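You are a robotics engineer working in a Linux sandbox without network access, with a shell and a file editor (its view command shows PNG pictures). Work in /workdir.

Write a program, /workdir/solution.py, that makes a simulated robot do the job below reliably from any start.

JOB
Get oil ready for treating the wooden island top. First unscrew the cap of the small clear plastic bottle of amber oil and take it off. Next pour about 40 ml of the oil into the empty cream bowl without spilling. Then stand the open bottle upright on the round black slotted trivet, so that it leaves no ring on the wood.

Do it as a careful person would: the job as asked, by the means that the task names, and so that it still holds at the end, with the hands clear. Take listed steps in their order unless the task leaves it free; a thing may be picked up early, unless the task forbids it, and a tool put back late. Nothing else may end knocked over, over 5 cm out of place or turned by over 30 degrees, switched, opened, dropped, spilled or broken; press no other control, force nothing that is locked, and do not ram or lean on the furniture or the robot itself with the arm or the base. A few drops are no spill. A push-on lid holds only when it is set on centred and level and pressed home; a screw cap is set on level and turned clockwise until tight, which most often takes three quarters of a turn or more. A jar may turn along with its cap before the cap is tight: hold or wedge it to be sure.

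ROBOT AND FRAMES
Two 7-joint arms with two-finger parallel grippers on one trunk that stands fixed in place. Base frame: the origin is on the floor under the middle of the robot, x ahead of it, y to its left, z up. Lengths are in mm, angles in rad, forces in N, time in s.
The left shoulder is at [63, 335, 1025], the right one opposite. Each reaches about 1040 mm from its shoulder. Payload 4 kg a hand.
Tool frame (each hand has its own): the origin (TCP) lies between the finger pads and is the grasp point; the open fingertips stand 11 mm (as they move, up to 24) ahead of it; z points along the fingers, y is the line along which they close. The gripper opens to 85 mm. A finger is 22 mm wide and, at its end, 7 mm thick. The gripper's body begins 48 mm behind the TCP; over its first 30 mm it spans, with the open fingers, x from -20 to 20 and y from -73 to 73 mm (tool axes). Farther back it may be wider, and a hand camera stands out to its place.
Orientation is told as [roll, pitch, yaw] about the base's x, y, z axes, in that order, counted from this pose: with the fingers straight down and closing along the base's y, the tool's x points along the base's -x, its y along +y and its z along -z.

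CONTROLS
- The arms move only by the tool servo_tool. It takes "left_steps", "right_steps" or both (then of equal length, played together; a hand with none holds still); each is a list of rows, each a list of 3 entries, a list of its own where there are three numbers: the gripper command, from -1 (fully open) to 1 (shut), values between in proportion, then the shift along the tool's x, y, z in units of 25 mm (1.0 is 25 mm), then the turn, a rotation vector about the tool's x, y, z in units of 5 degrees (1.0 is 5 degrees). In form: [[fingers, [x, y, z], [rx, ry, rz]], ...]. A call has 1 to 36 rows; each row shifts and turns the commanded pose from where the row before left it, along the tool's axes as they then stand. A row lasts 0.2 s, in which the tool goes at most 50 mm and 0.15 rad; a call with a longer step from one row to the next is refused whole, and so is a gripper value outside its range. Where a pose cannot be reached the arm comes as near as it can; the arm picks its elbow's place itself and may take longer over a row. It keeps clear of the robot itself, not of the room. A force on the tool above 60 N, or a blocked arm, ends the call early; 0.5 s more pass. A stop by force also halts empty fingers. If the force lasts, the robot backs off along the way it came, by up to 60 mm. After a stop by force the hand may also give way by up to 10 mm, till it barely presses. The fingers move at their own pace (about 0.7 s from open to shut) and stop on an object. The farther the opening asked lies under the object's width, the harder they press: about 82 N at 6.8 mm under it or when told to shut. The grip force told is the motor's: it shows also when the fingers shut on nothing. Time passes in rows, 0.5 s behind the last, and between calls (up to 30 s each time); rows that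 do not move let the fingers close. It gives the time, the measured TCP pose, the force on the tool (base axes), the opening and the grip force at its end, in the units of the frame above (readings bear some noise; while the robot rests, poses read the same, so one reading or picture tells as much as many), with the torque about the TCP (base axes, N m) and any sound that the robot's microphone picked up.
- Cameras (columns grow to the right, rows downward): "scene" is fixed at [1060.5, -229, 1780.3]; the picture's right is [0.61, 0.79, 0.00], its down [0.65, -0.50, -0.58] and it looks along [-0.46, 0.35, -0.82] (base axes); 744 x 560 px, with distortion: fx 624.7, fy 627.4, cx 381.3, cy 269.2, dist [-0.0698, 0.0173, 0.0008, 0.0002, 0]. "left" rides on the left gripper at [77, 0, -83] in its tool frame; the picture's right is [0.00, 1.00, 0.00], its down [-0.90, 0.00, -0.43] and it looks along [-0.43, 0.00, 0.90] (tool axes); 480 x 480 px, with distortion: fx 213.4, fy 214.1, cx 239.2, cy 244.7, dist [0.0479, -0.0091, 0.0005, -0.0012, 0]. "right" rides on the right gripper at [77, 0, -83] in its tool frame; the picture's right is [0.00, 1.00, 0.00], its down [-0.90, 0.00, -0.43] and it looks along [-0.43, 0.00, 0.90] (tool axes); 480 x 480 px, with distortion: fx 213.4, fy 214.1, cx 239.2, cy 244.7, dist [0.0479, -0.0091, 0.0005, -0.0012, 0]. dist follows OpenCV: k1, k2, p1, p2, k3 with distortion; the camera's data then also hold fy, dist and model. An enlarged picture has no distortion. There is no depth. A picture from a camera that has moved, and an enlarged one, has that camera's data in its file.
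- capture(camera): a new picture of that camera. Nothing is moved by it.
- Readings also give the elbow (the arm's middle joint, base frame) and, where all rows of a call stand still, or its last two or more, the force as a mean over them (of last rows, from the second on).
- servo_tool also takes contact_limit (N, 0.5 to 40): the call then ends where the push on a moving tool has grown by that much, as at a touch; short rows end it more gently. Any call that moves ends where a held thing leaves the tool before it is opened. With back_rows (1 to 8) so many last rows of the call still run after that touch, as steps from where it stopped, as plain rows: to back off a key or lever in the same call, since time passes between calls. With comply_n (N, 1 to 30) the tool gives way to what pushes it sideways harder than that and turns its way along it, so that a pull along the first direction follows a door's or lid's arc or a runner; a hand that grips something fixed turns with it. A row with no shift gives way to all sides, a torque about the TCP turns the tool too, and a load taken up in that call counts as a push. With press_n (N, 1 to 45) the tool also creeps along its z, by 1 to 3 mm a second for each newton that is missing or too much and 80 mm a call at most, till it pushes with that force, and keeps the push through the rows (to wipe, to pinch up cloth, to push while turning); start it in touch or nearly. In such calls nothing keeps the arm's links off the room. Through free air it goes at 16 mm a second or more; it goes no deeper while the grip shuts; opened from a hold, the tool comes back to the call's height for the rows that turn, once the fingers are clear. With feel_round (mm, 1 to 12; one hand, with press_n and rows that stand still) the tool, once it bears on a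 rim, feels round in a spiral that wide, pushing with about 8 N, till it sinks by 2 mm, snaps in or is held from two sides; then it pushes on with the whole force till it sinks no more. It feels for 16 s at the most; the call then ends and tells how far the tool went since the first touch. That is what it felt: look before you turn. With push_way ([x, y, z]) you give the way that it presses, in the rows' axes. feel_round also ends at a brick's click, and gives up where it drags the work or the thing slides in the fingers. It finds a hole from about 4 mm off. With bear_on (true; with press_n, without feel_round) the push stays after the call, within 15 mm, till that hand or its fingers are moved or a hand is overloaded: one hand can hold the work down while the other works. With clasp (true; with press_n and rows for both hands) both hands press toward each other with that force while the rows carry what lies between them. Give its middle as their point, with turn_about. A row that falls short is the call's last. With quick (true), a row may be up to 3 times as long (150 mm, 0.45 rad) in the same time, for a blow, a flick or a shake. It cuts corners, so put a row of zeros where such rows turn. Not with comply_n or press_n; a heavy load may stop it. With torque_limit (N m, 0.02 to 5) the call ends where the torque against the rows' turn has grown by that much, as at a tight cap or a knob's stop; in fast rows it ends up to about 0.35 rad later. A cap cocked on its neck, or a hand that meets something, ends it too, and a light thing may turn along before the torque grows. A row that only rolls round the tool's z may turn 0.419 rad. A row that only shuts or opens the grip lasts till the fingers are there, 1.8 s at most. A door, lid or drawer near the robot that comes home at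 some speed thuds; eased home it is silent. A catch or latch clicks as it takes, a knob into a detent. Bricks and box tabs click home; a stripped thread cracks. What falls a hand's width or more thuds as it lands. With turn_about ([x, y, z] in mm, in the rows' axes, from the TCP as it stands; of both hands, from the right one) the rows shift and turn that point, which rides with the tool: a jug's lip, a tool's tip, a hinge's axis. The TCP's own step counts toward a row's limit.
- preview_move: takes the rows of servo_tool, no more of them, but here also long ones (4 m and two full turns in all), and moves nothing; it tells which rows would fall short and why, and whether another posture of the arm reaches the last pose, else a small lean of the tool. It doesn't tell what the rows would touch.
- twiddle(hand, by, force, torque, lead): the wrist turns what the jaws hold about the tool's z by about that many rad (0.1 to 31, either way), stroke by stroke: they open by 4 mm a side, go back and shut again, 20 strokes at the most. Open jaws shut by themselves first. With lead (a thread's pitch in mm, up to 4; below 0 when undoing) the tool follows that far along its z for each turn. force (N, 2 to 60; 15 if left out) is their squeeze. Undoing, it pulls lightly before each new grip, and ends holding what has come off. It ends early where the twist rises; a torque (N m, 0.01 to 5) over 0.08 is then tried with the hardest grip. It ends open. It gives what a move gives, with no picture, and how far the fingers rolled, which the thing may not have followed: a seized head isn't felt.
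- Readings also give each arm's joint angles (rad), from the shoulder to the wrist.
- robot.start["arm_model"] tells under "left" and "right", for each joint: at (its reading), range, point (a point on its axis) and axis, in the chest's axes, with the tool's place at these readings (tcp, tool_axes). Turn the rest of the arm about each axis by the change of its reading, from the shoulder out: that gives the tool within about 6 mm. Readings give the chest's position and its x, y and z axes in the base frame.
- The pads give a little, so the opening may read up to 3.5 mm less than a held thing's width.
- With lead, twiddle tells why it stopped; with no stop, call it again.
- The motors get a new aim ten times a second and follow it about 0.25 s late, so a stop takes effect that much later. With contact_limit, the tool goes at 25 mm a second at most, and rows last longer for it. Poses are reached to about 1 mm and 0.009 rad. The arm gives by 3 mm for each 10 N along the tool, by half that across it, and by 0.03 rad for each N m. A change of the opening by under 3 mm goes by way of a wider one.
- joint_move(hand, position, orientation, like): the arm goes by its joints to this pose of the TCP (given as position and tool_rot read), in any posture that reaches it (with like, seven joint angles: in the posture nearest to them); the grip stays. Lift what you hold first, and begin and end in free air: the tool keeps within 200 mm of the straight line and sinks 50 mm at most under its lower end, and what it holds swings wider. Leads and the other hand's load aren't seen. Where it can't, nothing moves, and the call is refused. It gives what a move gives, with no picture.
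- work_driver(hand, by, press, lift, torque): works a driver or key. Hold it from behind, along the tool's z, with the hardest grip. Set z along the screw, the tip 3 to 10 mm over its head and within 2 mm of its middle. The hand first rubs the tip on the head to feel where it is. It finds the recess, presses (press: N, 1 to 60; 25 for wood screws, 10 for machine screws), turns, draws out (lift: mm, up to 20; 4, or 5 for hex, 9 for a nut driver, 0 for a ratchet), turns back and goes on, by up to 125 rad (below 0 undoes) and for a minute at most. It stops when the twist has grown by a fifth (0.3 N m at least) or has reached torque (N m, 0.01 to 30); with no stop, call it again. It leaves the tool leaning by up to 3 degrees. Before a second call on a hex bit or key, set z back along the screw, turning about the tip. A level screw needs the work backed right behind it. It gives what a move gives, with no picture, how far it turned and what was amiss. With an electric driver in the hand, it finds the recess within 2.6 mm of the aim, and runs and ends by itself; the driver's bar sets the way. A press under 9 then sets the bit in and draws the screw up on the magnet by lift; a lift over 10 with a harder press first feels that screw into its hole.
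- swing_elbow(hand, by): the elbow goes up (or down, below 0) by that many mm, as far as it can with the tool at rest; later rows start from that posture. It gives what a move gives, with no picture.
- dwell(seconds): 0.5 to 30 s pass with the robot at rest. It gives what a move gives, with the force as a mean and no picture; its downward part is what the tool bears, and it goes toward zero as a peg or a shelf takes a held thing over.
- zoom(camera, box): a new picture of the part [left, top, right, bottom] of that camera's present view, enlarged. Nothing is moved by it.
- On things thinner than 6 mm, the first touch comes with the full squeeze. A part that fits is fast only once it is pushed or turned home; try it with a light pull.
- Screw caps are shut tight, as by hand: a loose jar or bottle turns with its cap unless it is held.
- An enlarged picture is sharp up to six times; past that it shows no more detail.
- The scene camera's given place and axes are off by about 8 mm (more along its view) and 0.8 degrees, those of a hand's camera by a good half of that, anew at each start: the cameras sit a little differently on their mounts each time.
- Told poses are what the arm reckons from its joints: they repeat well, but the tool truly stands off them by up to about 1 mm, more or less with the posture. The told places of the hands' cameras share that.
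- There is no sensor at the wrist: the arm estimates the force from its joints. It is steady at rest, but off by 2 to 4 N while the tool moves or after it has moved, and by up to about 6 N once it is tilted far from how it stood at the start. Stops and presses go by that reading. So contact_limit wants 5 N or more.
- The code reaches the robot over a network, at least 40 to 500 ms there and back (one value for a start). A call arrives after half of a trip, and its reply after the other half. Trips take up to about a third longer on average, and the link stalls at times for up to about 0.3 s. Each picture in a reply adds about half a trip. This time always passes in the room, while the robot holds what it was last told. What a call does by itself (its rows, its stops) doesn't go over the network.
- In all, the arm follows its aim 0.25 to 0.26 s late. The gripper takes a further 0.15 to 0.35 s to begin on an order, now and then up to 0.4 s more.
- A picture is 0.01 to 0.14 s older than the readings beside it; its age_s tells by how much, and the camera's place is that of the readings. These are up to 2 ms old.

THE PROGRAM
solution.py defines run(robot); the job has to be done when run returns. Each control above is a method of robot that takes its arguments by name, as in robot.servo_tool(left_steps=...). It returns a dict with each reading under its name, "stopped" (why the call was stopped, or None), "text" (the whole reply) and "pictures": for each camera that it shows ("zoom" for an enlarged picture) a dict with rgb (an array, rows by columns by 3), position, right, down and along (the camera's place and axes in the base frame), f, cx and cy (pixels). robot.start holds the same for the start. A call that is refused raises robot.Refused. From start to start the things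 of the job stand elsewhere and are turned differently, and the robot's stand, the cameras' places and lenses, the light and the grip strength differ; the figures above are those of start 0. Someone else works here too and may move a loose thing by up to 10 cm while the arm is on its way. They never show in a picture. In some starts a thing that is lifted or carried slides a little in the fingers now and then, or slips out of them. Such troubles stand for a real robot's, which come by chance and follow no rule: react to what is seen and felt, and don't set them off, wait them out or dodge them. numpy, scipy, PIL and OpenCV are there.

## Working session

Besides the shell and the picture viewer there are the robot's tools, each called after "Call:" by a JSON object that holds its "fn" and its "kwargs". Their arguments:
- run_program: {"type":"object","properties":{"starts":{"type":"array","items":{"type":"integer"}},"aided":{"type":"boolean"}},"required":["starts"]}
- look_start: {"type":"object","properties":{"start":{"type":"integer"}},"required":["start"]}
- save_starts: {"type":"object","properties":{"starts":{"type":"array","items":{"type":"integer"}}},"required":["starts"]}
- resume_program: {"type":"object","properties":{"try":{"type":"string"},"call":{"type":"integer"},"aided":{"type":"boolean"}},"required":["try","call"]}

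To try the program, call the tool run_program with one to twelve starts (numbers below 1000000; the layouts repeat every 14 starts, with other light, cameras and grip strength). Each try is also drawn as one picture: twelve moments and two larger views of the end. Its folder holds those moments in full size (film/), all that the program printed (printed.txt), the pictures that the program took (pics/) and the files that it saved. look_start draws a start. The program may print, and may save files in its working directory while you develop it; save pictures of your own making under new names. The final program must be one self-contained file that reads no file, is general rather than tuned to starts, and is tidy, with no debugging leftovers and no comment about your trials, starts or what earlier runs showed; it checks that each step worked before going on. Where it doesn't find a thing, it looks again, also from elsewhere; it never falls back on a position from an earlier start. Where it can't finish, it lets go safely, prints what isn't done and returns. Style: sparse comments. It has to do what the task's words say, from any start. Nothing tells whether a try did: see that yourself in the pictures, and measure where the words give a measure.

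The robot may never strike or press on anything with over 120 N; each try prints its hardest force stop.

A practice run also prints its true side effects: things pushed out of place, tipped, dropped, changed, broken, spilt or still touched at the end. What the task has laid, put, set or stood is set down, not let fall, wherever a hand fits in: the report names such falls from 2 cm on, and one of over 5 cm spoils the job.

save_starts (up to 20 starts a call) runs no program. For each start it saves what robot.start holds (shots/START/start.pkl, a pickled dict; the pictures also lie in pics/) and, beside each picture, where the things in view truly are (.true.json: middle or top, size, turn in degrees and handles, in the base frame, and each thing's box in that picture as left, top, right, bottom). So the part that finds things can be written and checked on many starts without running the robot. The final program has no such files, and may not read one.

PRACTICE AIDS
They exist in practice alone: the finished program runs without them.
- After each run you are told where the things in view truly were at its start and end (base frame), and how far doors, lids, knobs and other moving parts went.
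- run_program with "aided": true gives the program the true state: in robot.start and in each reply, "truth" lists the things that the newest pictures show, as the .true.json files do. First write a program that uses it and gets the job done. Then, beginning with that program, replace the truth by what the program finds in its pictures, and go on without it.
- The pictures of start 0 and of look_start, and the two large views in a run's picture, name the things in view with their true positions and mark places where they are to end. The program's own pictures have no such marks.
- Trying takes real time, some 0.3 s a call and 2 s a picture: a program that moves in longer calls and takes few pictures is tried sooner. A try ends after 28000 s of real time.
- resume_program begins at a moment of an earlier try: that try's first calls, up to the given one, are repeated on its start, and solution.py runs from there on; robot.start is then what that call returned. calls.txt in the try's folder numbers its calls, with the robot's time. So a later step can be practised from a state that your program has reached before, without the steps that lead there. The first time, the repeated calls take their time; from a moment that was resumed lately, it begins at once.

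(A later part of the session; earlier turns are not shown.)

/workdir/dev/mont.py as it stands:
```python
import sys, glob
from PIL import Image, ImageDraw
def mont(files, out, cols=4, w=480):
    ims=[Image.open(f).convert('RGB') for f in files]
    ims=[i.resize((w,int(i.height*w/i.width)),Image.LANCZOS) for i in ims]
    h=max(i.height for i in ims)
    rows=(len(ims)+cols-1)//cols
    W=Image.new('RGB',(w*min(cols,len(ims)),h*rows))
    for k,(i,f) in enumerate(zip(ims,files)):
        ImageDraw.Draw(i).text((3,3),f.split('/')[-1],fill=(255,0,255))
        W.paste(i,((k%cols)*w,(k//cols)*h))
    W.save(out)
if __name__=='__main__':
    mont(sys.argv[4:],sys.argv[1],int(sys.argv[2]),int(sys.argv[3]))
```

```bash
cd /workdir/dev; cat p1_vision.py p2_fit.py
```

```text
# ---------------------------------------------------------------- vision

STEP = 4.0
GRID = np.stack(np.meshgrid(np.arange(300, 1250, STEP), np.arange(-680, 720, STEP), indexing="ij"), -1)


def ramp(values, zero, one):
    return np.clip((values - zero) / (one - zero), 0, 1)


class View:
    """A picture with its camera. Colours are judged against the worktop's wood in the same picture."""

    def __init__(self, picture, shift=0.0):
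        self.log = np.log(cv2.GaussianBlur(picture["rgb"].astype(np.float32), (0, 0), 0.7) + 4)
        self.eye = np.array(picture["position"], float) + shift
        self.axes = np.array([picture["right"], picture["down"], picture["along"]], float)
        self.focal = np.array([picture["f"], picture.get("fy", picture["f"])], float)
        self.middle = np.array([picture["cx"], picture["cy"]], float)
        self.dist = np.array(picture.get("dist", np.zeros(5)), float)
        self.size = np.array(self.log.shape[1::-1])
        tones = self.log @ np.array([[0, 1, 0], [1, -1, 1], [0, 0, -1]], np.float32)
        pink = (tones[..., 0] > 4.7) & (abs(tones[..., 1] - 0.16) < 0.11) & (abs(tones[..., 2] - 0.08) < 0.12)
        tones -= np.median(tones[pink], axis=0) if pink.sum() > 500 else np.float32([5.25, 0.14, 0.08])
        self.light, self.red, self.yellow = tones.transpose(2, 0, 1)

    def project(self, points):
        c = (np.asarray(points, float) - self.eye) @ self.axes.T
        depth = np.maximum(c[..., 2], 1e-3)
        x, y = c[..., 0] / depth, c[..., 1] / depth
        r2 = x * x + y * y
        k1, k2, p1, p2, k3 = self.dist
        gain = np.where(r2 < 3, 1 + r2 * (k1 + r2 * (k2 + r2 * k3)), 1)
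        x, y = (x * gain + 2 * p1 * x * y + p2 * (r2 + 2 * x * x),
                y * gain + 2 * p2 * x * y + p1 * (r2 + 2 * y * y))
        return np.clip(np.stack([x, y], -1) * self.focal + self.middle, -9999, 9999)

    def shows(self, points, margin=2):
        uv = self.project(points)
        return ((uv > margin) & (uv < self.size - 1 - margin)).all(-1)

    def pick(self, image, uv):
        uv = uv.astype(np.float32)
        return cv2.remap(np.ascontiguousarray(image, np.float32), uv[..., 0], uv[..., 1], cv2.INTER_LINEAR)

    def plan(self, image, height, xy=GRID):
        """The image as a map of the level plane at that height."""
        return self.pick(image, self.project(np.dstack([xy, np.full(xy.shape[:2], WORKTOP + height)])))

    def wood(self):
        return (ramp(abs(self.red), 0.11, 0.07) * ramp(abs(self.yellow), 0.15, 0.10)
                * ramp(self.light, -0.7, -0.5))

    def pale(self):
        return ramp(self.red, -0.04, -0.08) * ramp(self.light, -0.35, -0.2)

    def black(self):
        return ramp(self.light, -0.25, -0.45) * ramp(self.red, 0.04, -0.02)

    def brown(self):
        return (ramp(self.light, -0.2, -0.45) * ramp(self.red, 0.0, 0.07)
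                * ramp(self.yellow, 0.0, 0.07) * ramp(self.yellow - self.red, 0.3, 0.18))


def band_mean(plan, inner, outer):
    n = int(outer / STEP) + 1
    radius = STEP * np.hypot(*np.mgrid[-n:n + 1, -n:n + 1])
    kernel = ((radius >= inner) & (radius <= outer)).astype(np.float32)
    return cv2.filter2D(plan, -1, kernel / kernel.sum(), borderType=cv2.BORDER_CONSTANT)


def seen_mean(view, image, height, inner, outer, least=0.5):
    """Mean of the image over a ring round each map point, as far as the picture shows that ring."""
    seen = band_mean(view.plan(np.ones_like(image), height), inner, outer)
    return band_mean(view.plan(image, height), inner, outer) / np.maximum(seen, least)


def peaks(score, least, spacing):
    """The spots of the worktop where the score is highest, best first."""
    score, found = score.copy(), []
    while score.max() > least:
        found.append(at_height(GRID[np.unravel_index(score.argmax(), score.shape)], 0))
        score[distance_map(found[-1]) < spacing] = 0
    return found


def distance_map(point):
    return np.linalg.norm(GRID - point[:2], axis=-1)


def find_trivet(view):
    height = TRIVET_HEIGHT - 4
    black, light = view.black(), view.plan(view.light, height)
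    slotted = band_mean(ramp(abs(light - cv2.GaussianBlur(light, (0, 0), 1.5)), 0.02, 0.06), 0, 65)
    score = (seen_mean(view, black, height, 81, 88) * seen_mean(view, view.wood(), height, 100, 114)
             * ramp(seen_mean(view, black, height, 0, 70), 0.15, 0.4) * ramp(slotted, 0.25, 0.5))
    return next(iter(peaks(score, 0.45, 150)), None)


def find_any_bowls(view):
    pale = view.pale()
    return peaks(seen_mean(view, pale, RIM_HEIGHT, 50, 72) * (1 - seen_mean(view, pale, RIM_HEIGHT, 80, 92))
                 * ramp(seen_mean(view, view.wood(), RIM_HEIGHT, 85, 115), 0.1, 0.3), 0.45, 140)


def find_bowl(view):
    """The bowl that is cream all over."""
    cream = seen_mean(view, view.pale() * ramp(view.yellow, -0.05, -0.02), RIM_HEIGHT, 0, 68)
    rated = [(cream.flat[distance_map(bowl).argmin()], bowl) for bowl in find_any_bowls(view)]
    share, bowl = max(rated, key=lambda pair: pair[0], default=(0, None))
    return bowl if share > 0.75 else None


def find_bottle(view, near=None):
    """The capped bottle: a brown cap over amber oil, with wood round its foot."""
    away = unit(GRID - view.eye[:2])
    across = away[..., ::-1] * [1, -1]
    brown, wood = view.brown(), view.wood()

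    def mean(image, height, offsets, ahead=0):
        return np.mean([view.plan(image, height, GRID + o * across + ahead * away) for o in offsets], axis=0)

    cap = (mean(brown, 148, (-9, 0, 9)) + mean(brown, 138, (-9, 0, 9))) / 2
    beside_cap = mean(brown, 143, (-26, -21, 21, 26))
    oil = mean(brown, 74, (-16, -8, 0, 8, 16))
    beside_oil = mean(brown, 74, (-40, -34, 34, 40))
    body = 1 - (mean(wood, 45, (-18, 0, 18)) + mean(wood, 15, (-18, 0, 18))) / 2
    round_foot = (mean(wood, 0, (-42, -35, 35, 42)) + mean(wood, 0, (-25, 0, 25), -36)) / 2
    score = (cap * (1 - 0.6 * beside_cap) * (0.3 + 0.7 * oil) * (1 - 0.8 * beside_oil)
             * (0.3 + 0.7 * body) * (0.15 + 0.85 * round_foot))
    if near is not None:
        score *= distance_map(near) < 170
    return next(iter(peaks(cv2.GaussianBlur(score, (0, 0), 0.8), 0.2, 60)), None)


# An outline is an array of rows [point, normal]; the thing's own tone lies behind each normal.

def hoop(eye, centre, radius, axis=UP, arc=(-math.pi, math.pi), inward=False):
    """The outline of a circle, with angles counted from its side toward the eye."""
    side = unit(np.cross(axis, eye - centre))
    near = np.cross(side, axis)
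    angles = np.arange(*arc, 0.09)[:, None]
    points = centre + radius * (np.cos(angles) * near + np.sin(angles) * side)
    normals = unit(np.cross(np.cos(angles) * side - np.sin(angles) * near, eye - points))
    return np.stack([points, -normals if inward else normals], axis=1)


def hoops(eye, ring, axis, arcs):
    return np.vstack([hoop(eye, ring + height * axis, radius, axis, arc, inward)
                      for radius, height, arc, inward in arcs])


def ring_outline(eye, ring, axis=UP):
    return hoops(eye, ring, axis, [(14.6, -1.9, (-1.5, 1.5), False), (14.7, -0.8, (1.65, 4.65), False),
                                   (11.9, 0.0, (-1.3, 1.3), True), (11.8, -2.2, (1.85, 4.45), True)])


def cap_outline(eye, ring, axis=UP):
    across = np.cross(axis, eye - ring)
    side, lean = unit(across), CAP_RADIUS / np.linalg.norm(across)
    normals = [lean * np.cross(side, axis) + way * math.sqrt(1 - lean ** 2) * side for way in (-1, 1)]
    flanks = [[ring + CAP_RADIUS * normal + height * axis, normal]
              for normal in normals for height in np.linspace(5, 17, 20)]
    arcs = [(14.6, -1.9, (-1.5, 1.5), False), (14.5, 3.2, (-0.8, 0.8), False),
            (15.0, 18.8, (-1.0, 1.0), True), (14.1, 18.8, (2.3, 4.0), False)]
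    return np.vstack([flanks, hoops(eye, ring, axis, arcs)])


def pads_outline(eye, tcp, axes):
    """The inner faces of the wide open fingers."""
    rows = []
    for way in (-1, 1):
        corners = tcp + [[x, 42.6 * way, z] for x, z in ((-11.8, -22), (-11.8, 11), (11.8, 11), (11.8, -22))] @ axes.T
        for start, end in zip(corners, corners[1:]):
            points = np.linspace(start, end, 26)[2:-2]
            rows.append(np.stack([points, way * unit(np.cross(eye - points, end - start))], axis=1))
    return np.vstack(rows)


def in_picture(view, outline):
    """Pixels and normals of an outline, and the pixels to a millimetre there."""
    pixels = view.project(outline[:, 0])
    normals = view.project(outline.sum(1)) - pixels
    return pixels, unit(normals + 1e-9), np.median(np.linalg.norm(normals, axis=1))


def best_shift(view, tone, outline, shifts, blur, contrast):
    """The shift that lays the outline best on the tone's edges."""
    _, normals, scale = in_picture(view, outline)
    sigma = np.clip(blur * scale, 1, 20)
    down, right = np.gradient(cv2.GaussianBlur(tone, (0, 0), sigma))
    pixels = view.project(outline[:, 0] + shifts[:, None])
    drops = -2.5 * sigma * (view.pick(right, pixels) * normals[:, 0] + view.pick(down, pixels) * normals[:, 1])
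    return shifts[np.tanh(drops / (3 * contrast)).mean(1).argmax()]


def edges_near(view, tone, pixels, normals, reach):
    """Along each normal, the offset at which the tone drops most sharply, and the size of that drop."""
    offsets = np.arange(-reach - 5, reach + 5.01, 0.5)
    samples = pixels[:, None] + offsets[:, None] * normals[:, None]
    drop = -7.5 * gaussian_filter1d(view.pick(tone, samples), 3.0, axis=1, order=1)
    usable = ((samples > 3) & (samples < view.size - 4)).all(-1) & (abs(offsets) <= reach)
    drop *= usable & (drop >= np.roll(drop, 1, axis=1)) & (drop >= np.roll(drop, -1, axis=1))
    best = (drop * (1 - 0.5 * (offsets / reach) ** 2)).argmax(1)
    return offsets[best], drop[np.arange(len(best)), best]


def fit_outline(view, tone, model, guess, slack, reach, contrast):
    """Fit the numbers of an outline, model(numbers), to the edges within reach.

    Returns the numbers and the share of the outline that lies on an edge.
    """
    guess, slack = np.array(guess, float), np.array(slack, float)
    numbers, share = guess, 0.0
    for span in reach * np.array([1.0, 0.8, 0.5, 0.4]):
        outline = model(numbers)
        if view.shows(outline[:, 0]).mean() < 0.3:
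            return guess, 0.0
        pixels, normals, scale = in_picture(view, outline)
        offsets, drops = edges_near(view, tone, pixels, normals, max(span * scale, 2.5))
        slopes = np.column_stack([20 * ((view.project(model(numbers + nudge)[:, 0]) - pixels) * normals).sum(1)
                                  for nudge in np.diag(slack) / 20])
        change = np.zeros(len(guess))
        for width in max(0.15 * span * scale, 0.7) * np.array([8, 4, 2, 1, 1]):
            weights = (drops > contrast) / (1 + ((offsets - slopes @ change) / width) ** 2) ** 2 / (2 * width) ** 2
            change = np.linalg.solve(slopes.T @ (weights[:, None] * slopes) + np.eye(len(guess)),
                                     slopes.T @ (weights * offsets) - (numbers - guess) / slack)
        numbers = numbers + change * slack
        share = np.mean((drops > contrast) & (abs(offsets - slopes @ change) < max(0.25 * reach * scale, 1.5)))
    return numbers, share


def lattice(*ranges):
    return np.array(list(itertools.product(*(np.arange(-reach, reach + 0.01, step) for reach, step in ranges))))


def camera_error(view, tcp, axes):
    """How far a hand's camera sits from its told place, in the tool's axes, judged by its own fingers."""
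    shift = best_shift(view, -view.light, pads_outline(view.eye, tcp, axes),
                       lattice((14, 2), (14, 2), (28, 2)) @ view.axes, 0.8, 0.15)
    shift, share = fit_outline(view, -view.light, lambda n: pads_outline(view.eye, tcp + n, axes),
                               shift, [3, 3, 3], 2.0, 0.12)
    return -shift @ axes if share > 0.65 else None


def neck_tone(view, ring):
    """How like the dark brown cap and neck ring each pixel is, with the glints on the cap's ribs filled in."""
    pixels = max(round(0.9 * view.focal[0] / ((ring - view.eye) @ view.axes[2])), 1)
    tone = cv2.morphologyEx(view.red + view.yellow - 0.6 * view.light, cv2.MORPH_CLOSE, np.ones((1, 2 * pixels + 1)))
    return np.clip(tone, -0.1, 0.9)


def fit_neck(view, outline, foot, reach):
    """The foot of the upright bottle, from the outline of its cap or neck ring."""
    ring = foot + RING_HEIGHT * UP
    tone = neck_tone(view, ring)
    ring += best_shift(view, tone, outline(view.eye, ring),
                       lattice((reach, 1.5), (reach, 1.5), (4.5, 1.5)), 0.9, 0.2)
    ring, share = fit_outline(view, tone, lambda p: outline(view.eye, p), ring, [3, 3, 3], 2.0, 0.1)
    return ring - RING_HEIGHT * UP, share


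def fit_held_neck(view, outline, tcp, axes, ring, dip):
    """The held bottle's neck ring in the tool's frame, and the tool's dip at which the bottle is upright.

    A bottle in the fingers may slide along itself and swivel about the line between the pads.
    """
    def placed(n):
        axis = facing(0, n[3])[2]
        return n[:3] @ [axis, [0, 1, 0], np.cross(axis, [0, 1, 0])], axis

    def model(n):
        return outline(view.eye, tcp + axes @ placed(n)[0], axes @ placed(n)[1])

    tone, held = neck_tone(view, tcp + axes @ ring), ring @ turn([0, 1, 0], dip)
    shifts, guesses = lattice((24, 1), (1.5, 1.5), (9, 1)) - [15, 0, 2], [np.r_[held, dip]]
    for tried in dip + np.array([0, -5, 5, 10, 15]) * DEG:
        frame = axes @ turn([0, 1, 0], tried)
        shift = best_shift(view, tone, model(np.r_[held, tried]), shifts @ frame.T, 0.7, 0.2) @ frame
        guesses.append(np.r_[held + shift, tried])
    fits = [fit_outline(view, tone, model, guess, [2, 2, 2, 1.5 * DEG], 1.5, 0.1) for guess in guesses]
    numbers, share = max(fits, key=lambda fit: fit[1] - 0.3 * abs(fit[0][3] - dip) - 0.008 * abs(fit[0][2] - held[2]))
    return placed(numbers)[0], numbers[3], share


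def fit_round(view, tone, foot, radius, height, contrast):
    """The foot of a round thing, from its outer edge at that height."""
    foot = foot + best_shift(view, tone, hoop(view.eye, foot + height * UP, radius),
                             lattice((24, 2), (24, 2), (0, 1)), 2.0, contrast)
    return fit_outline(view, tone, lambda p: hoop(view.eye, p + height * UP, radius), foot, [6, 6, 6], 4.0, contrast)


def fit_bowl(view, foot):
    return fit_round(view, -view.red, foot, RIM_RADIUS, RIM_HEIGHT, 0.03)


def fit_trivet(view, foot):
    return fit_round(view, -view.red - 0.15 * view.light, foot, TRIVET_RADIUS, TRIVET_HEIGHT - 4, 0.05)


def read_pool(view, bowl):
    """Millilitres in the bowl (None if the pool's edge isn't clear), and whether oil still stirs them."""
    def edge(radius, x=0.0, y=0.0):
        return hoop(view.eye, bowl + [x, y, 14.7 + 0.72 * (radius - 39.8)], radius)

    def along(image, radii):
        return view.pick(image, view.project([edge(radius)[:, 0] for radius in radii]))

    tint = np.median(along(view.yellow, range(18, 30))) - np.median(along(view.yellow, range(56, 62)))
    if tint < 0.08:
        return 0.0, False
    radii, blue = np.arange(26, 58, 0.25), view.log[..., 2]
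    rise = np.percentile(gaussian_filter1d(along(blue, radii), 4, axis=0, order=1), 45, axis=1)
    outermost = radii[np.flatnonzero((rise > 0.6 * rise.max()) & (rise >= np.roll(rise, 1)))[-1]]
    (radius, _, _), share = fit_outline(view, -blue, lambda n: edge(*n), [outermost, 0, 0], [2, 0.7, 0.7], 2.5, 0.05)
    millilitres = max(25.7 + 0.796e-3 * (radius ** 3 - 39.8 ** 3), 1.0)
    print('   pool r %.2f (%.2f) share %.2f tint %.2f' % (radius, outermost, share, tint))  # DEV
    return millilitres if share > 0.35 else None, tint > 0.33 + 0.02 * (radius - 35)
```

View /workdir/runs/032_start104/film.png

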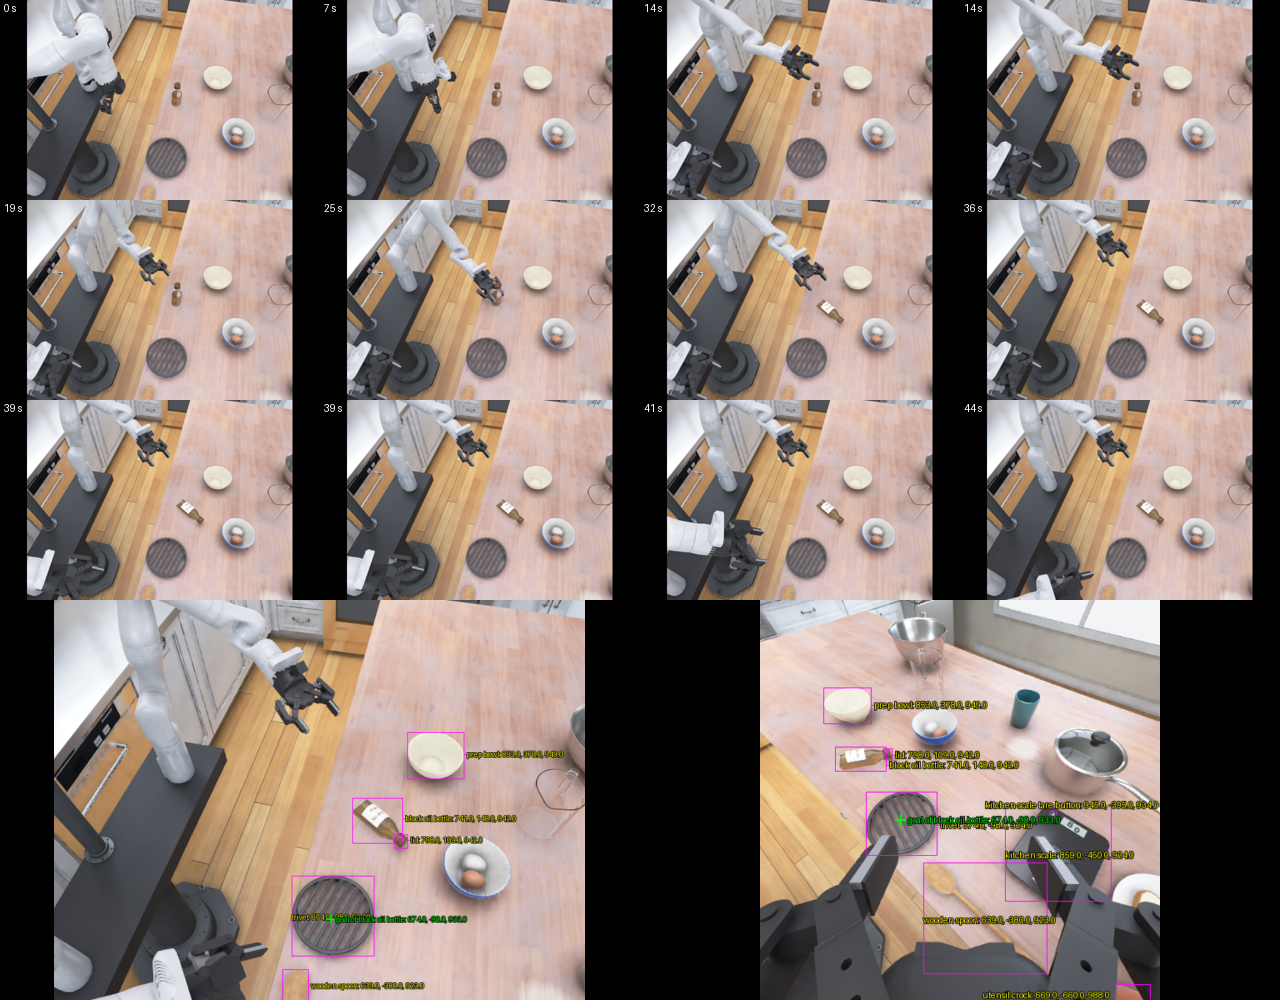

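```bash
cd /workdir; cut -c1-400 runs/032_start104/log.txt | sed -n 14,24p; cut -c1-500 runs/017_start48/log.txt | sed -n 14,36p
```

```text
14 zoom {'camera': 'left', 'box': [116, 50, 364, 299]} [('block oil bottle', [660.0, 202.0, 989.0], 0), ('lid', [660.0, 202.0, 1058.0], 0)]
15 servo_tool t=25.4 left [659.7, 201.7, 981.8] q=[-0.066, 0.696, 0.11, 2.157, 0.852, -1.213, -0.271] F=[0.1, 0.6, -0.2] w=53.2 None | []
16 zoom {'camera': 'left', 'box': [137, 73, 343, 279]} [('block oil bottle', [661.0, 202.0, 989.0], 0), ('lid', [661.0, 203.0, 1059.0], 0)]
17 servo_tool t=26.9 left [659.8, 201.8, 1011.9] q=[-0.072, 0.614, 0.103, 2.147, 0.887, -1.147, -0.339] F=[0.6, 1.2, -3.6] w=53.2 None | []
18 zoom {'camera': 'left', 'box': [103, 75, 372, 344]} [('block oil bottle', [661.0, 202.0, 1019.0], 0), ('lid', [661.0, 203.0, 1089.0], 0)]
19 servo_tool t=30.3 left [659.5, 202.1, 1076.3] q=[-0.084, 0.456, 0.086, 2.098, 0.988, -1.009, -0.52] F=[0.6, 1.1, -0.9] w=47.7 stopped in row 6 (left hand): the held thing left the tool; the commanded pose is now the measured one | []
20 servo_tool t=31.7 left [659.5, 202.1, 1076.4] q=[-0.084, 0.456, 0.086, 2.098, 0.988, -1.009, -0.52] F=[1.0, 0.7, -0.5] w=85.1 None | []
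21 servo_tool t=34.0 left [565.4, 271.6, 1102.4] q=[-0.305, 0.276, 0.161, 2.285, 1.262, -1.171, -0.583] F=[1.5, -0.7, -1.5] w=85.1 None | []
22 servo_tool t=34.8 left [565.7, 271.4, 1129.8] q=[-0.304, 0.209, 0.157, 2.239, 1.316, -1.129, -0.698] F=[1.2, -0.5, -0.3] w=85.1 None | []
23 servo_tool t=35.7 left [557.1, 281.2, 1129.2] q=[-0.312, 0.154, 0.173, 2.178, 1.489, -1.063, -0.864] F=[0.4, 0.8, -0.2] w=85.1 None | []
24 capture {'camera': 'left'} [('block oil bottle', [741.0, 148.0, 942.0], 90), ('lid', [798.0, 109.0, 942.0], 90)]
14 zoom {'camera': 'left', 'box': [123, 44, 371, 292]} [('block oil bottle', [660.0, 202.0, 989.0], 0), ('lid', [660.0, 202.0, 1058.0], 0)]
15 servo_tool t=25.3 left [658.9, 202.4, 981.1] q=[0.101, 0.724, 0.37, 2.149, 0.892, -1.349, -0.396] F=[1.2, -1.1, 0.0] w=53.5 None | []
16 zoom {'camera': 'left', 'box': [145, 67, 349, 271]} [('block oil bottle', [660.0, 201.0, 989.0], 0), ('lid', [659.0, 201.0, 1059.0], 0)]
17 servo_tool t=27.5 left [658.9, 202.1, 1011.0] q=[0.126, 0.644, 0.396, 2.142, 0.922, -1.292, -0.464] F=[2.0, -2.5, -2.2] w=53.5 None | []
18 zoom {'camera': 'left', 'box': [118, 75, 383, 340]} [('block oil bottle', [659.0, 201.0, 993.0], 1), ('lid', [660.0, 202.0, 1063.0], 1)]
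19 servo_tool t=29.4 left [659.0, 202.2, 1011.0] q=[0.126, 0.644, 0.396, 2.142, 0.922, -1.292, -0.464] F=[2.0, -2.4, -0.1] w=85.2 None | []
20 servo_tool t=31.7 left [567.1, 273.8, 1036.2] q=[-0.077, 0.51, 0.496, 2.342, 1.201, -1.45, -0.408] F=[2.5, -3.0, 0.0] w=85.2 None | []
21 servo_tool t=33.1 left [567.7, 273.5, 1130.0] q=[-0.033, 0.236, 0.499, 2.225, 1.342, -1.239, -0.735] F=[1.4, -2.5, -1.0] w=85.2 None | []
22 servo_tool t=34.0 left [556.0, 279.9, 1129.5] q=[-0.017, 0.161, 0.51, 2.187, 1.485, -1.131, -0.874] F=[2.2, -3.3, 0.5] w=85.2 None | []
23 capture {'camera': 'left'} [('block oil bottle', [658.0, 201.0, 989.0], 0), ('lid', [658.0, 201.0, 1058.0], 0)]
24 zoom {'camera': 'left', 'box': [202, 209, 282, 289]} [('block oil bottle', [658.0, 201.0, 989.0], 0), ('lid', [658.0, 201.0, 1058.0], 0)]
25 servo_tool t=36.8 left [562.5, 274.3, 1005.9] q=[-0.115, 0.602, 0.461, 2.375, 1.171, -1.51, -0.295] F=[1.1, -3.1, -0.2] w=85.2 None | []
26 zoom {'camera': 'left', 'box': [197, 105, 289, 197]} [('block oil bottle', [658.0, 201.0, 989.0], 0), ('lid', [658.0, 201.0, 1058.0], 0)]
27 servo_tool t=38.7 left [620.4, 228.5, 990.2] q=[0.031, 0.672, 0.393, 2.253, 0.977, -1.408, -0.351] F=[1.0, -2.0, 1.2] w=85.2 None | []
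28 zoom {'camera': 'left', 'box': [169, 82, 317, 231]} [('block oil bottle', [658.0, 201.0, 989.0], 0), ('lid', [658.0, 201.0, 1058.0], 0)]
29 servo_tool t=40.2 left [657.9, 201.0, 981.3] q=[0.11, 0.723, 0.375, 2.154, 0.885, -1.351, -0.393] F=[0.2, -2.3, 0.1] w=85.2 None | []
30 zoom {'camera': 'left', 'box': [124, 47, 372, 295]} [('block oil bottle', [658.0, 201.0, 989.0], 0), ('lid', [658.0, 201.0, 1058.0], 0)]
31 servo_tool t=42.6 left [657.5, 201.1, 981.5] q=[0.11, 0.721, 0.375, 2.155, 0.885, -1.349, -0.394] F=[0.6, -2.4, -0.5] w=53.2 None | []
32 zoom {'camera': 'left', 'box': [144, 69, 349, 274]} [('block oil bottle', [658.0, 200.0, 989.0], 0), ('lid', [657.0, 200.0, 1059.0], 0)]
33 servo_tool t=44.1 left [657.4, 201.6, 1011.2] q=[0.113, 0.639, 0.379, 2.145, 0.925, -1.283, -0.456] F=[1.3, -2.9, -4.2] w=53.2 None | []
34 zoom {'camera': 'left', 'box': [117, 77, 383, 342]} [('block oil bottle', [658.0, 200.0, 1019.0], 0), ('lid', [657.0, 200.0, 1089.0], 0)]
35 servo_tool t=47.3 left [657.1, 202.3, 1076.3] q=[0.119, 0.475, 0.377, 2.1, 1.023, -1.145, -0.607] F=[2.5, -3.1, -1.1] w=47.5 stopped in row 6 (left hand): the held thing left the tool; the commanded pose is now the measured one | []
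36 servo_tool t=48.7 left [657.1, 202.3, 1076.3] q=[0.119, 0.475, 0.377, 2.1, 1.023, -1.145, -0.607] F=[2.4, -2.9, -1.2] w=85.2 None | []
```

```bash
cd /workdir/runs; ls | wc -l; for d in *; do if [ -f $d/printed.txt ]; then n=$(cat $d/printed.txt $d/out.txt 2>/dev/null | grep -c -i -E "again|anew|lost"); if [ $n -gt 0 ]; then echo "$d: $(cat $d/printed.txt $d/out.txt 2>/dev/null| grep -i -E 'again|anew|lost' | sort | uniq -c | tr '\n' ' ' | cut -c1-200)"; fi; fi; done; echo; grep -l "left the tool" */log.txt; echo; for d in 01[3-9]* 02[0-2]* 032*; do n=$(grep -c "lookout" $d/out.txt 2>/dev/null); if [ "${n:-0}" -gt 1 ]; then echo -n "$d:$n "; fi; done
```

```text
125
015_start19:       2     raise Slipped(f"the {self.side} hand lost what it held")       2 <run_path>.Slipped: the right hand lost what it held 
016_start47:       2     raise Slipped(f"the {self.side} hand lost what it held")       2 <run_path>.Slipped: the right hand lost what it held 
017_start48:       1 the left hand lost what it held 
019_start102:       1 the left hand lost what it held 
022_start142:       1 Starting the step anew: the right hand lost what it held. 
032_start104:       1 Taking the bottle again: the left hand lost what it held. 

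013_start11/log.txt
015_start19/log.txt
016_start47/log.txt
017_start48/log.txt
019_start102/log.txt
032_start104/log.txt

013_start1:5 013_start10:5 013_start2:5 013_start4:5 013_start5:5 013_start6:5 013_start7:5 014_start11:2 014_start13:2 015_start15:2 015_start22:4 015_start23:2 015_start24:3 016_start28:2 016_start29:3 016_start31:2 016_start40:2 017_start42:2 017_start44:2 017_start48:4 017_start50:2 017_start61:2 019_start102:2 019_start104:2 019_start110:3 019_start111:2 020_start114:2 021_start129:2 032_start128:2 032_start135:2 
```

```bash
cd /workdir/runs; for d in 013_start11 015_start19 016_start47 019_start102; do echo "== $d"; grep -B3 -A1 "left the tool" $d/log.txt | sed -E 's/q=\[[^]]*\]//g' | cut -c1-300; done; cat 019_start102/out.txt | tail -32 | cut -c1-140
```

```text
== 013_start11
13 zoom {'camera': 'left', 'box': [109, 89, 368, 349]} [('block oil bottle', [636.0, -60.0, 989.0], 1), ('lid', [637.0, -59.0, 1059.0], 1)]
14 servo_tool t=23.4 left [629.7, -56.9, 1016.1]  F=[-2.3, 0.9, -2.9] w=51.9 None | []
15 zoom {'camera': 'left', 'box': [109, 89, 368, 349]} [('block oil bottle', [634.0, -58.0, 989.0], 1), ('lid', [633.0, -60.0, 1059.0], 1)]
16 servo_tool t=25.8 left [629.6, -57.5, 1080.3]  F=[-1.9, 0.5, 1.7] w=50.1 stopped in row 5 (left hand): the held thing left the tool; the commanded pose is now the measured one | []
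== 015_start19
98 dwell t=220.1 right [935.3, -466.8, 1000.2]  F=[0.2, 0.3, 1.1] w=84.8 None | []
99 zoom {'camera': 'right', 'box': [202, 215, 303, 316]} [('block oil bottle', [937.0, -467.0, 1007.0], 0), ('lid', [696.0, 380.0, 923.0], 0)]
100 servo_tool t=222.9 right [934.6, -466.4, 1000.5]  F=[0.7, 0.5, 2.5] w=53.2 None | []
101 servo_tool t=225.5 right [935.1, -466.4, 1079.6]  F=[-0.1, 0.2, 1.3] w=46.8 stopped in row 4 (right hand): the held thing left the tool; the commanded pose is now the measured one | []
== 016_start47
195 servo_tool t=419.4 right [704.1, 13.7, 1120.8]  F=[-0.7, 1.1, 0.1] w=51.7 None | []
196 zoom {'camera': 'left', 'box': [225, 171, 345, 291]} [('block oil bottle', [700.0, 15.0, 1087.0], 6), ('lid', [692.0, 376.0, 923.0], 0)]
197 servo_tool t=420.9 left [429.6, 334.7, 1195.0]  F=[-2.4, 0.8, -1.3] w=85.3 None | []
198 servo_tool t=423.4 right [775.8, -131.6, 1119.9]  F=[-1.2, -1.3, -0.2] w=47.7 stopped in row 10 (right hand): the held thing left the tool; the commanded pose is now the measured one | []
== 019_start102
16 zoom {'camera': 'left', 'box': [135, 39, 362, 267]} []
17 servo_tool t=27.1 left [751.0, -106.3, 1011.1]  F=[-0.7, -1.4, -3.1] w=53.6 None | []
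18 zoom {'camera': 'left', 'box': [109, 49, 400, 340]} []
19 servo_tool t=29.9 left [750.2, -107.0, 1070.9]  F=[-1.5, -0.3, -0.4] w=47.2 stopped in row 6 (left hand): the held thing left the tool; the commanded pose is now the measured one | []
20 servo_tool t=31.5 left [750.4, -106.9, 1071.1]  F=[-1.4, -0.4, -0.6] w=85.2 None | []
  tilt 84.99 35.859041187475896 False 187.4
   fit_bowl [929.7 345.6 912.4] 0.94
   pool r 42.33 (42.25) share 0.73 tint 0.30
  tilt 84.99 35.89923228311136 False 192.6
  hold [ 63.6   1.  -14.4] 12.6 ['0.79'] 53.2
   fit_bowl [929.7 345.7 912.2] 0.84
   pool r 42.61 (42.50) share 0.73 tint 0.30
  tilt 85.26 37.08667176655832 False 199.7
   fit_bowl [929.6 345.6 912.4] 0.84
   pool r 42.58 (42.50) share 0.73 tint 0.31
  tilt 85.26 36.973230542993036 False 204.8
   fit_bowl [929.6 345.6 912.4] 0.87
   pool r 42.59 (42.50) share 0.73 tint 0.30
  tilt 85.26 37.01187083766869 False 210.1
   fit_bowl [929.8 345.7 912.3] 0.87
   pool r 42.65 (42.50) share 0.70 tint 0.32
  POURED 37.01187083766869 (np.float64(37.26599186342052), np.False_)
  hold [ 62.2   1.5 -13.8] 12.6 ['0.88'] 53.2
  found trivet [ 944. -216.  915.]
   fit_trivet [ 944.8 -217.3  914.1] 0.99
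  hold [ 61.4   1.8 -14.3] 12.2 ['0.93'] 53.2
   fit_trivet [ 944.4 -217.1  914.2] 0.79
  down False [ 0.7  0.3 -1.5]
Stopped: the left arm was stopped: stopped in row 6 (left hand): the arm was blocked; the commanded pose is now the measured one. Not done: 
  hold [ 61.4   1.4 -16. ] 12.6 ['0.85'] 52.4
  found trivet [ 944. -216.  915.]
   fit_trivet [ 944.6 -217.   914.1] 1.00
  hold [ 62.3   1.4 -16.5] 12.6 ['0.93'] 52.4
   fit_trivet [ 944.5 -217.2  914.1] 0.79
  down False [ 0.5 -0.6  0.6]
  hold [ 61.9   1.7 -16.4] 13.3 ['0.87'] 52.4
  down True [ 0.1 -0.2 -0.1]
```

```bash
cd /workdir/dev
ls ../runs/017_start48/pics | tail -20; python3 mont.py /tmp/m.png 3 480 ../runs/032_start104/pics/029_left.png ../runs/032_start104/pics/032_right.png ../runs/032_start104/pics/035_right.png ../runs/032_start104/pics/030_scene.png $(ls ../runs/017_start48/pics/*left.png | tail -1) $(ls ../runs/017_start48/pics/*scene.png | tail -1); cat kin.py | head -120; cat dev_resume.py; cat try.sh build.sh; cat dev_tail.py
```

```text
022_zoom.json
022_zoom.png
028_left.json
028_left.png
029_zoom.json
029_zoom.png
032_zoom.json
032_zoom.png
034_zoom.json
034_zoom.png
036_zoom.json
036_zoom.png
039_zoom.json
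039_zoom.png
041_zoom.json
041_zoom.png
048_left.json
048_left.png
053_left.json
053_left.png
"""Kinematic dry run of the job with perfect vision."""
import sys, pickle, math, numpy as np, types, io, contextlib, warnings
import base, sol
from sol import *
warnings.simplefilter('ignore')
np.set_printoptions(precision=1, suppress=True, linewidth=200)
START = pickle.load(open('/workdir/shots/0/start.pkl', 'rb'))
LAY = [(705,40,792,242,817,-116),(791,75,742,266,829,-95),(865,-81,758,234,836,-236),(653,59,807,292,864,-102),(752,-106,930,343,945,-219),(758,-54,685,187,940,-305),(660,202,853,378,674,-98),(792,56,768,413,771,-254),(661,11,793,387,821,-220),(500,-2,746,212,661,-223),(682,154,692,314,740,-76),(634,-63,916,249,789,-28),(693,-14,792,234,778,-250),(834,206,670,338,780,-33)]

class Fake:
    class Refused(Exception): pass
    def __init__(self):
        self.start = START
        self.ch = {s: base.Chain(START['arm_model'][s], np.array(START['chest position']), START['chest axes']) for s in ('left', 'right')}
        self.q = {s: np.array(START[s + '_joint angles'], float) for s in self.ch}
        self.w = {s: 85.0 for s in self.ch}
        self.log = {s: [] for s in self.ch}
        self.trace = []
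    def reply(self, stopped=None):
        r = {'stopped': stopped, 'time': 0, 'strokes': 3}
        for s in self.ch:
            p, R, _, _ = self.ch[s].forward(self.q[s])
            r[s + '_position'] = p; r[s + '_tool_rot'] = base.to_rpy(R); r[s + '_joint angles'] = self.q[s].copy(); r[s + '_width'] = self.w[s]
        return r
    def ik(self, s, p, R):
        c, q = self.ch[s], self.q[s]
        for it in range(12):
            tp, tr, pts, axs = c.forward(q)
            e = np.r_[(p - tp) / 300, base.rotvec(R @ tr.T)]
            if np.abs(e).max() < 5e-4 and it: break
            j = np.vstack([np.cross(axs, tp - pts).T / 300, axs.T])
            dq = j.T @ np.linalg.solve(j @ j.T + 1e-3 * np.eye(6), e)
            if it == 0:
                n = np.linalg.svd(j)[2][-1]
                dq = dq - np.clip(0.04 * (n @ (q * [1, 0, 1, 0, .3, 0, .3])), -0.04, 0.04) * n
            q = np.clip(q + dq * min(1, 0.2 / np.abs(dq).max()), c.lo, c.hi)
        self.q[s] = q
        self.log[s].append(q)
    def servo_tool(self, left_steps=None, right_steps=None, contact_limit=None):
        s = 'left' if left_steps else 'right'
        p, R, _, _ = self.ch[s].forward(self.q[s])
        stopped = None
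        for g, d, r in left_steps or right_steps:
            if np.linalg.norm(d) > 2 or np.linalg.norm(r) * 5 * DEG > (0.419 if np.hypot(r[0], r[1]) < 1e-3 else 0.15): raise self.Refused('long row')
            p = p + R @ np.array(d) * 25; R = R @ Rotation.from_rotvec(np.array(r) * 5 * DEG).as_matrix()
            self.ik(s, p, R)
            o = (1 - g) * 42.5
            self.w[s] = 53.0 if abs(o - 47) < 0.1 else 29.5 if o < 30 else 24.5 if abs(o - 18) < .1 else o
            if contact_limit and (R @ np.array(d))[2] < 0:
                j = self.job
                if s == j.holder.side and j.ring is not None and (p + R @ j.on_bottle(0))[2] < WORKTOP + (18 if apart(p, j.trivet) < 90 else 0): stopped = 'touch'; break
                if s == j.helper.side and p[2] < WORKTOP + 24: stopped = 'touch'; break
        self.trace.append((s, p.round(), self.q[s].round(2)))
        return self.reply(stopped)
    def twiddle(self, hand, **k):
        self.q[hand][6] = 2.7; self.w[hand] = 29.5; self.job.off = True
        return self.reply('off')
    def dwell(self, seconds): return self.reply()

Arm.calibrate = lambda self, pic: (setattr(self, 'whole_view', None), True)[1]
Arm.look = lambda self: None
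Arm.look_closely = lambda self, p, r: None
class _V:
    def wood(self): return None
sol.View = lambda *a: None
sol.find_any_bowls = lambda v: []
sol.seen_mean = lambda *a, **k: 1.0 * (GRID[..., 0] > 610) * (1 + 1e-5 * GRID[..., 0])
sol.fit_neck = lambda v, o, spot, r: (spot, 1.0)

class Dry(Job):
    off = False
    def search(self, finder, name, view, arms): return self.truth[name].copy()
    def note_bowl(self, view): pass
    def check_hold(self, *o):
        if self.off: self.neck = ring_outline
        return True
    def sight_neck(self, reach): return True
    def sight(self, fitter, place): return None, place
    def settled_pool(self): return max(self.tilt() - 81, 0) * 8.5
    def free_spots(self, view, least): return Job.free_spots(self, _V(), least)
sol.read_pool = lambda *a: None

def dry(lay):
    robot = Fake(); job = Dry(robot); robot.job = job
    job.truth = {n: at_height(lay[2 * i:2 * i + 2], 0) for i, n in enumerate(('bottle', 'cream bowl', 'trivet'))}
    msg = ''
    with contextlib.redirect_stdout(io.StringIO()):
        try:
            for step in (job.survey, job.take_bottle, job.open_bottle, job.pour, job.stand_on_trivet):
                step()
        except (Trouble, Fake.Refused) as t:
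            msg = step.__name__ + ': ' + str(t)
    return robot, job, msg

def summary(robot, job):
    out = []
    for a in (job.holder, job.helper):
        q = np.array(robot.log[a.side])[14:]
        out.append('%s %s q2>%.1f q4 %.1f-%.1f q6 %.1f' % (a.side[0], abs(q)[:, [0, 2, 4, 6]].max(0), q[:, 1].min(), q[:, 3].min(), q[:, 3].max(), abs(q[:, 5]).max()))
    return ' | '.join(out)

def one(k):
    rng = np.random.default_rng(k)
    a, b, c = rng.integers(0, 14, 3)
    while True:
        lay = np.r_[LAY[a][:2], LAY[b][2:4], LAY[c][4:]] + rng.normal(0, 35, 6)
        if apart(lay[:2], lay[2:4]) > 150 and apart(lay[:2], lay[4:]) > 140: break
        a, b, c = rng.integers(0, 14, 3)
    robot, job, msg = dry(lay)
    q = np.array(robot.log[job.holder.side])[14:]
    return k, lay.round(), msg, summary(robot, job), abs(q)[:, [0, 2, 4, 6]].max()

if __name__ == '__main__':
    if len(sys.argv) == 1:
        for i, lay in enumerate(LAY):
            robot, job, msg = dry(np.array(lay, float))
            print(i, summary(robot, job), msg)
    else:
        res = multiprocessing.Pool().map(one, range(int(sys.argv[1])))


def _resumed(robot, n):
    import pickle
    start = pickle.load(open('/workdir/shots/%d/start.pkl' % n, 'rb'))
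    now = dict(robot.start)
    robot.start = start
    job = Job(robot)
    job.arms[0].readings.update(now)
    return job
#!/bin/bash
cd /workdir/dev; ./build.sh; cat sol.py dev_tail.py > ../solution.py; python3 -m pyflakes ../solution.py 2>/dev/null; python3 -c "import ast;ast.parse(open('../solution.py').read())"
#!/bin/bash
cd /workdir/dev; cat p[0-9]_*.py > sol.py; [ -n "$1" ] && grep -v '# DEV$' sol.py > $1; true


# ---- development logging (not part of the final program)
np.set_printoptions(precision=1, suppress=True, linewidth=170)
_run = run


class _Spy:
    def __init__(self, robot):
        self._r, self.n, self.last = robot, 0, {}
        self.start, self.Refused = robot.start, robot.Refused
        self._truth(robot.start)

    def _truth(self, reply):
        for o in reply.get('truth') or []:
            if o['name'] in ('block oil bottle', 'prep bowl', 'lid') or o['name'] == 'trivet' and 'top' in o:
                c = np.array(o.get('top', o.get('centre')))
                if o['name'] not in self.last or (o['name'] in ('prep bowl', 'trivet') or self.n < 22) and o['name'] != 'lid' and np.abs(c - self.last[o['name']]).max() > 1.5:
                    print('    [truth]', o['name'], c, o.get('tilt'))
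                self.last[o['name']] = c

    def __getattr__(self, name):
        def f(**kw):
            reply = getattr(self._r, name)(**kw)
            self.n += 1
            side = 'left' if 'left_steps' in kw or kw.get('hand') == 'left' else 'right'
            if 'time' in reply and side + '_joint angles' in reply:
                with open('log.txt', 'a') as fh:
                    fh.write('%d %s t=%s %s %s q=%s F=%s w=%s %s | %s\n' % (self.n, name, reply['time'], side, reply[side + '_position'], reply[side + '_joint angles'], reply[side + '_force'], reply[side + '_width'], reply['stopped'], [l for l in reply['text'].split('\n') if 'sound' in l or 'short' in l]))
            else:
                with open('log.txt', 'a') as fh:
                    fh.write('%d %s %s %s\n' % (self.n, name, kw, [(o['name'], o.get('top', o.get('centre')), o.get('tilt')) for o in reply.get('truth') or [] if o['name'] in ('block oil bottle', 'lid')]))
            self._truth(reply)
            return reply
        return f


def print(*a):
    with open('out.txt', 'a') as fh:
        fh.write(' '.join(str(x) for x in a) + '\n')


def run(robot):
    try:
        _run(_Spy(robot))
    except Exception:
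        import traceback, sys
        print(traceback.format_exc()[-700:])
        sys.stdout.write('EXC ' + traceback.format_exc()[-160:])
```

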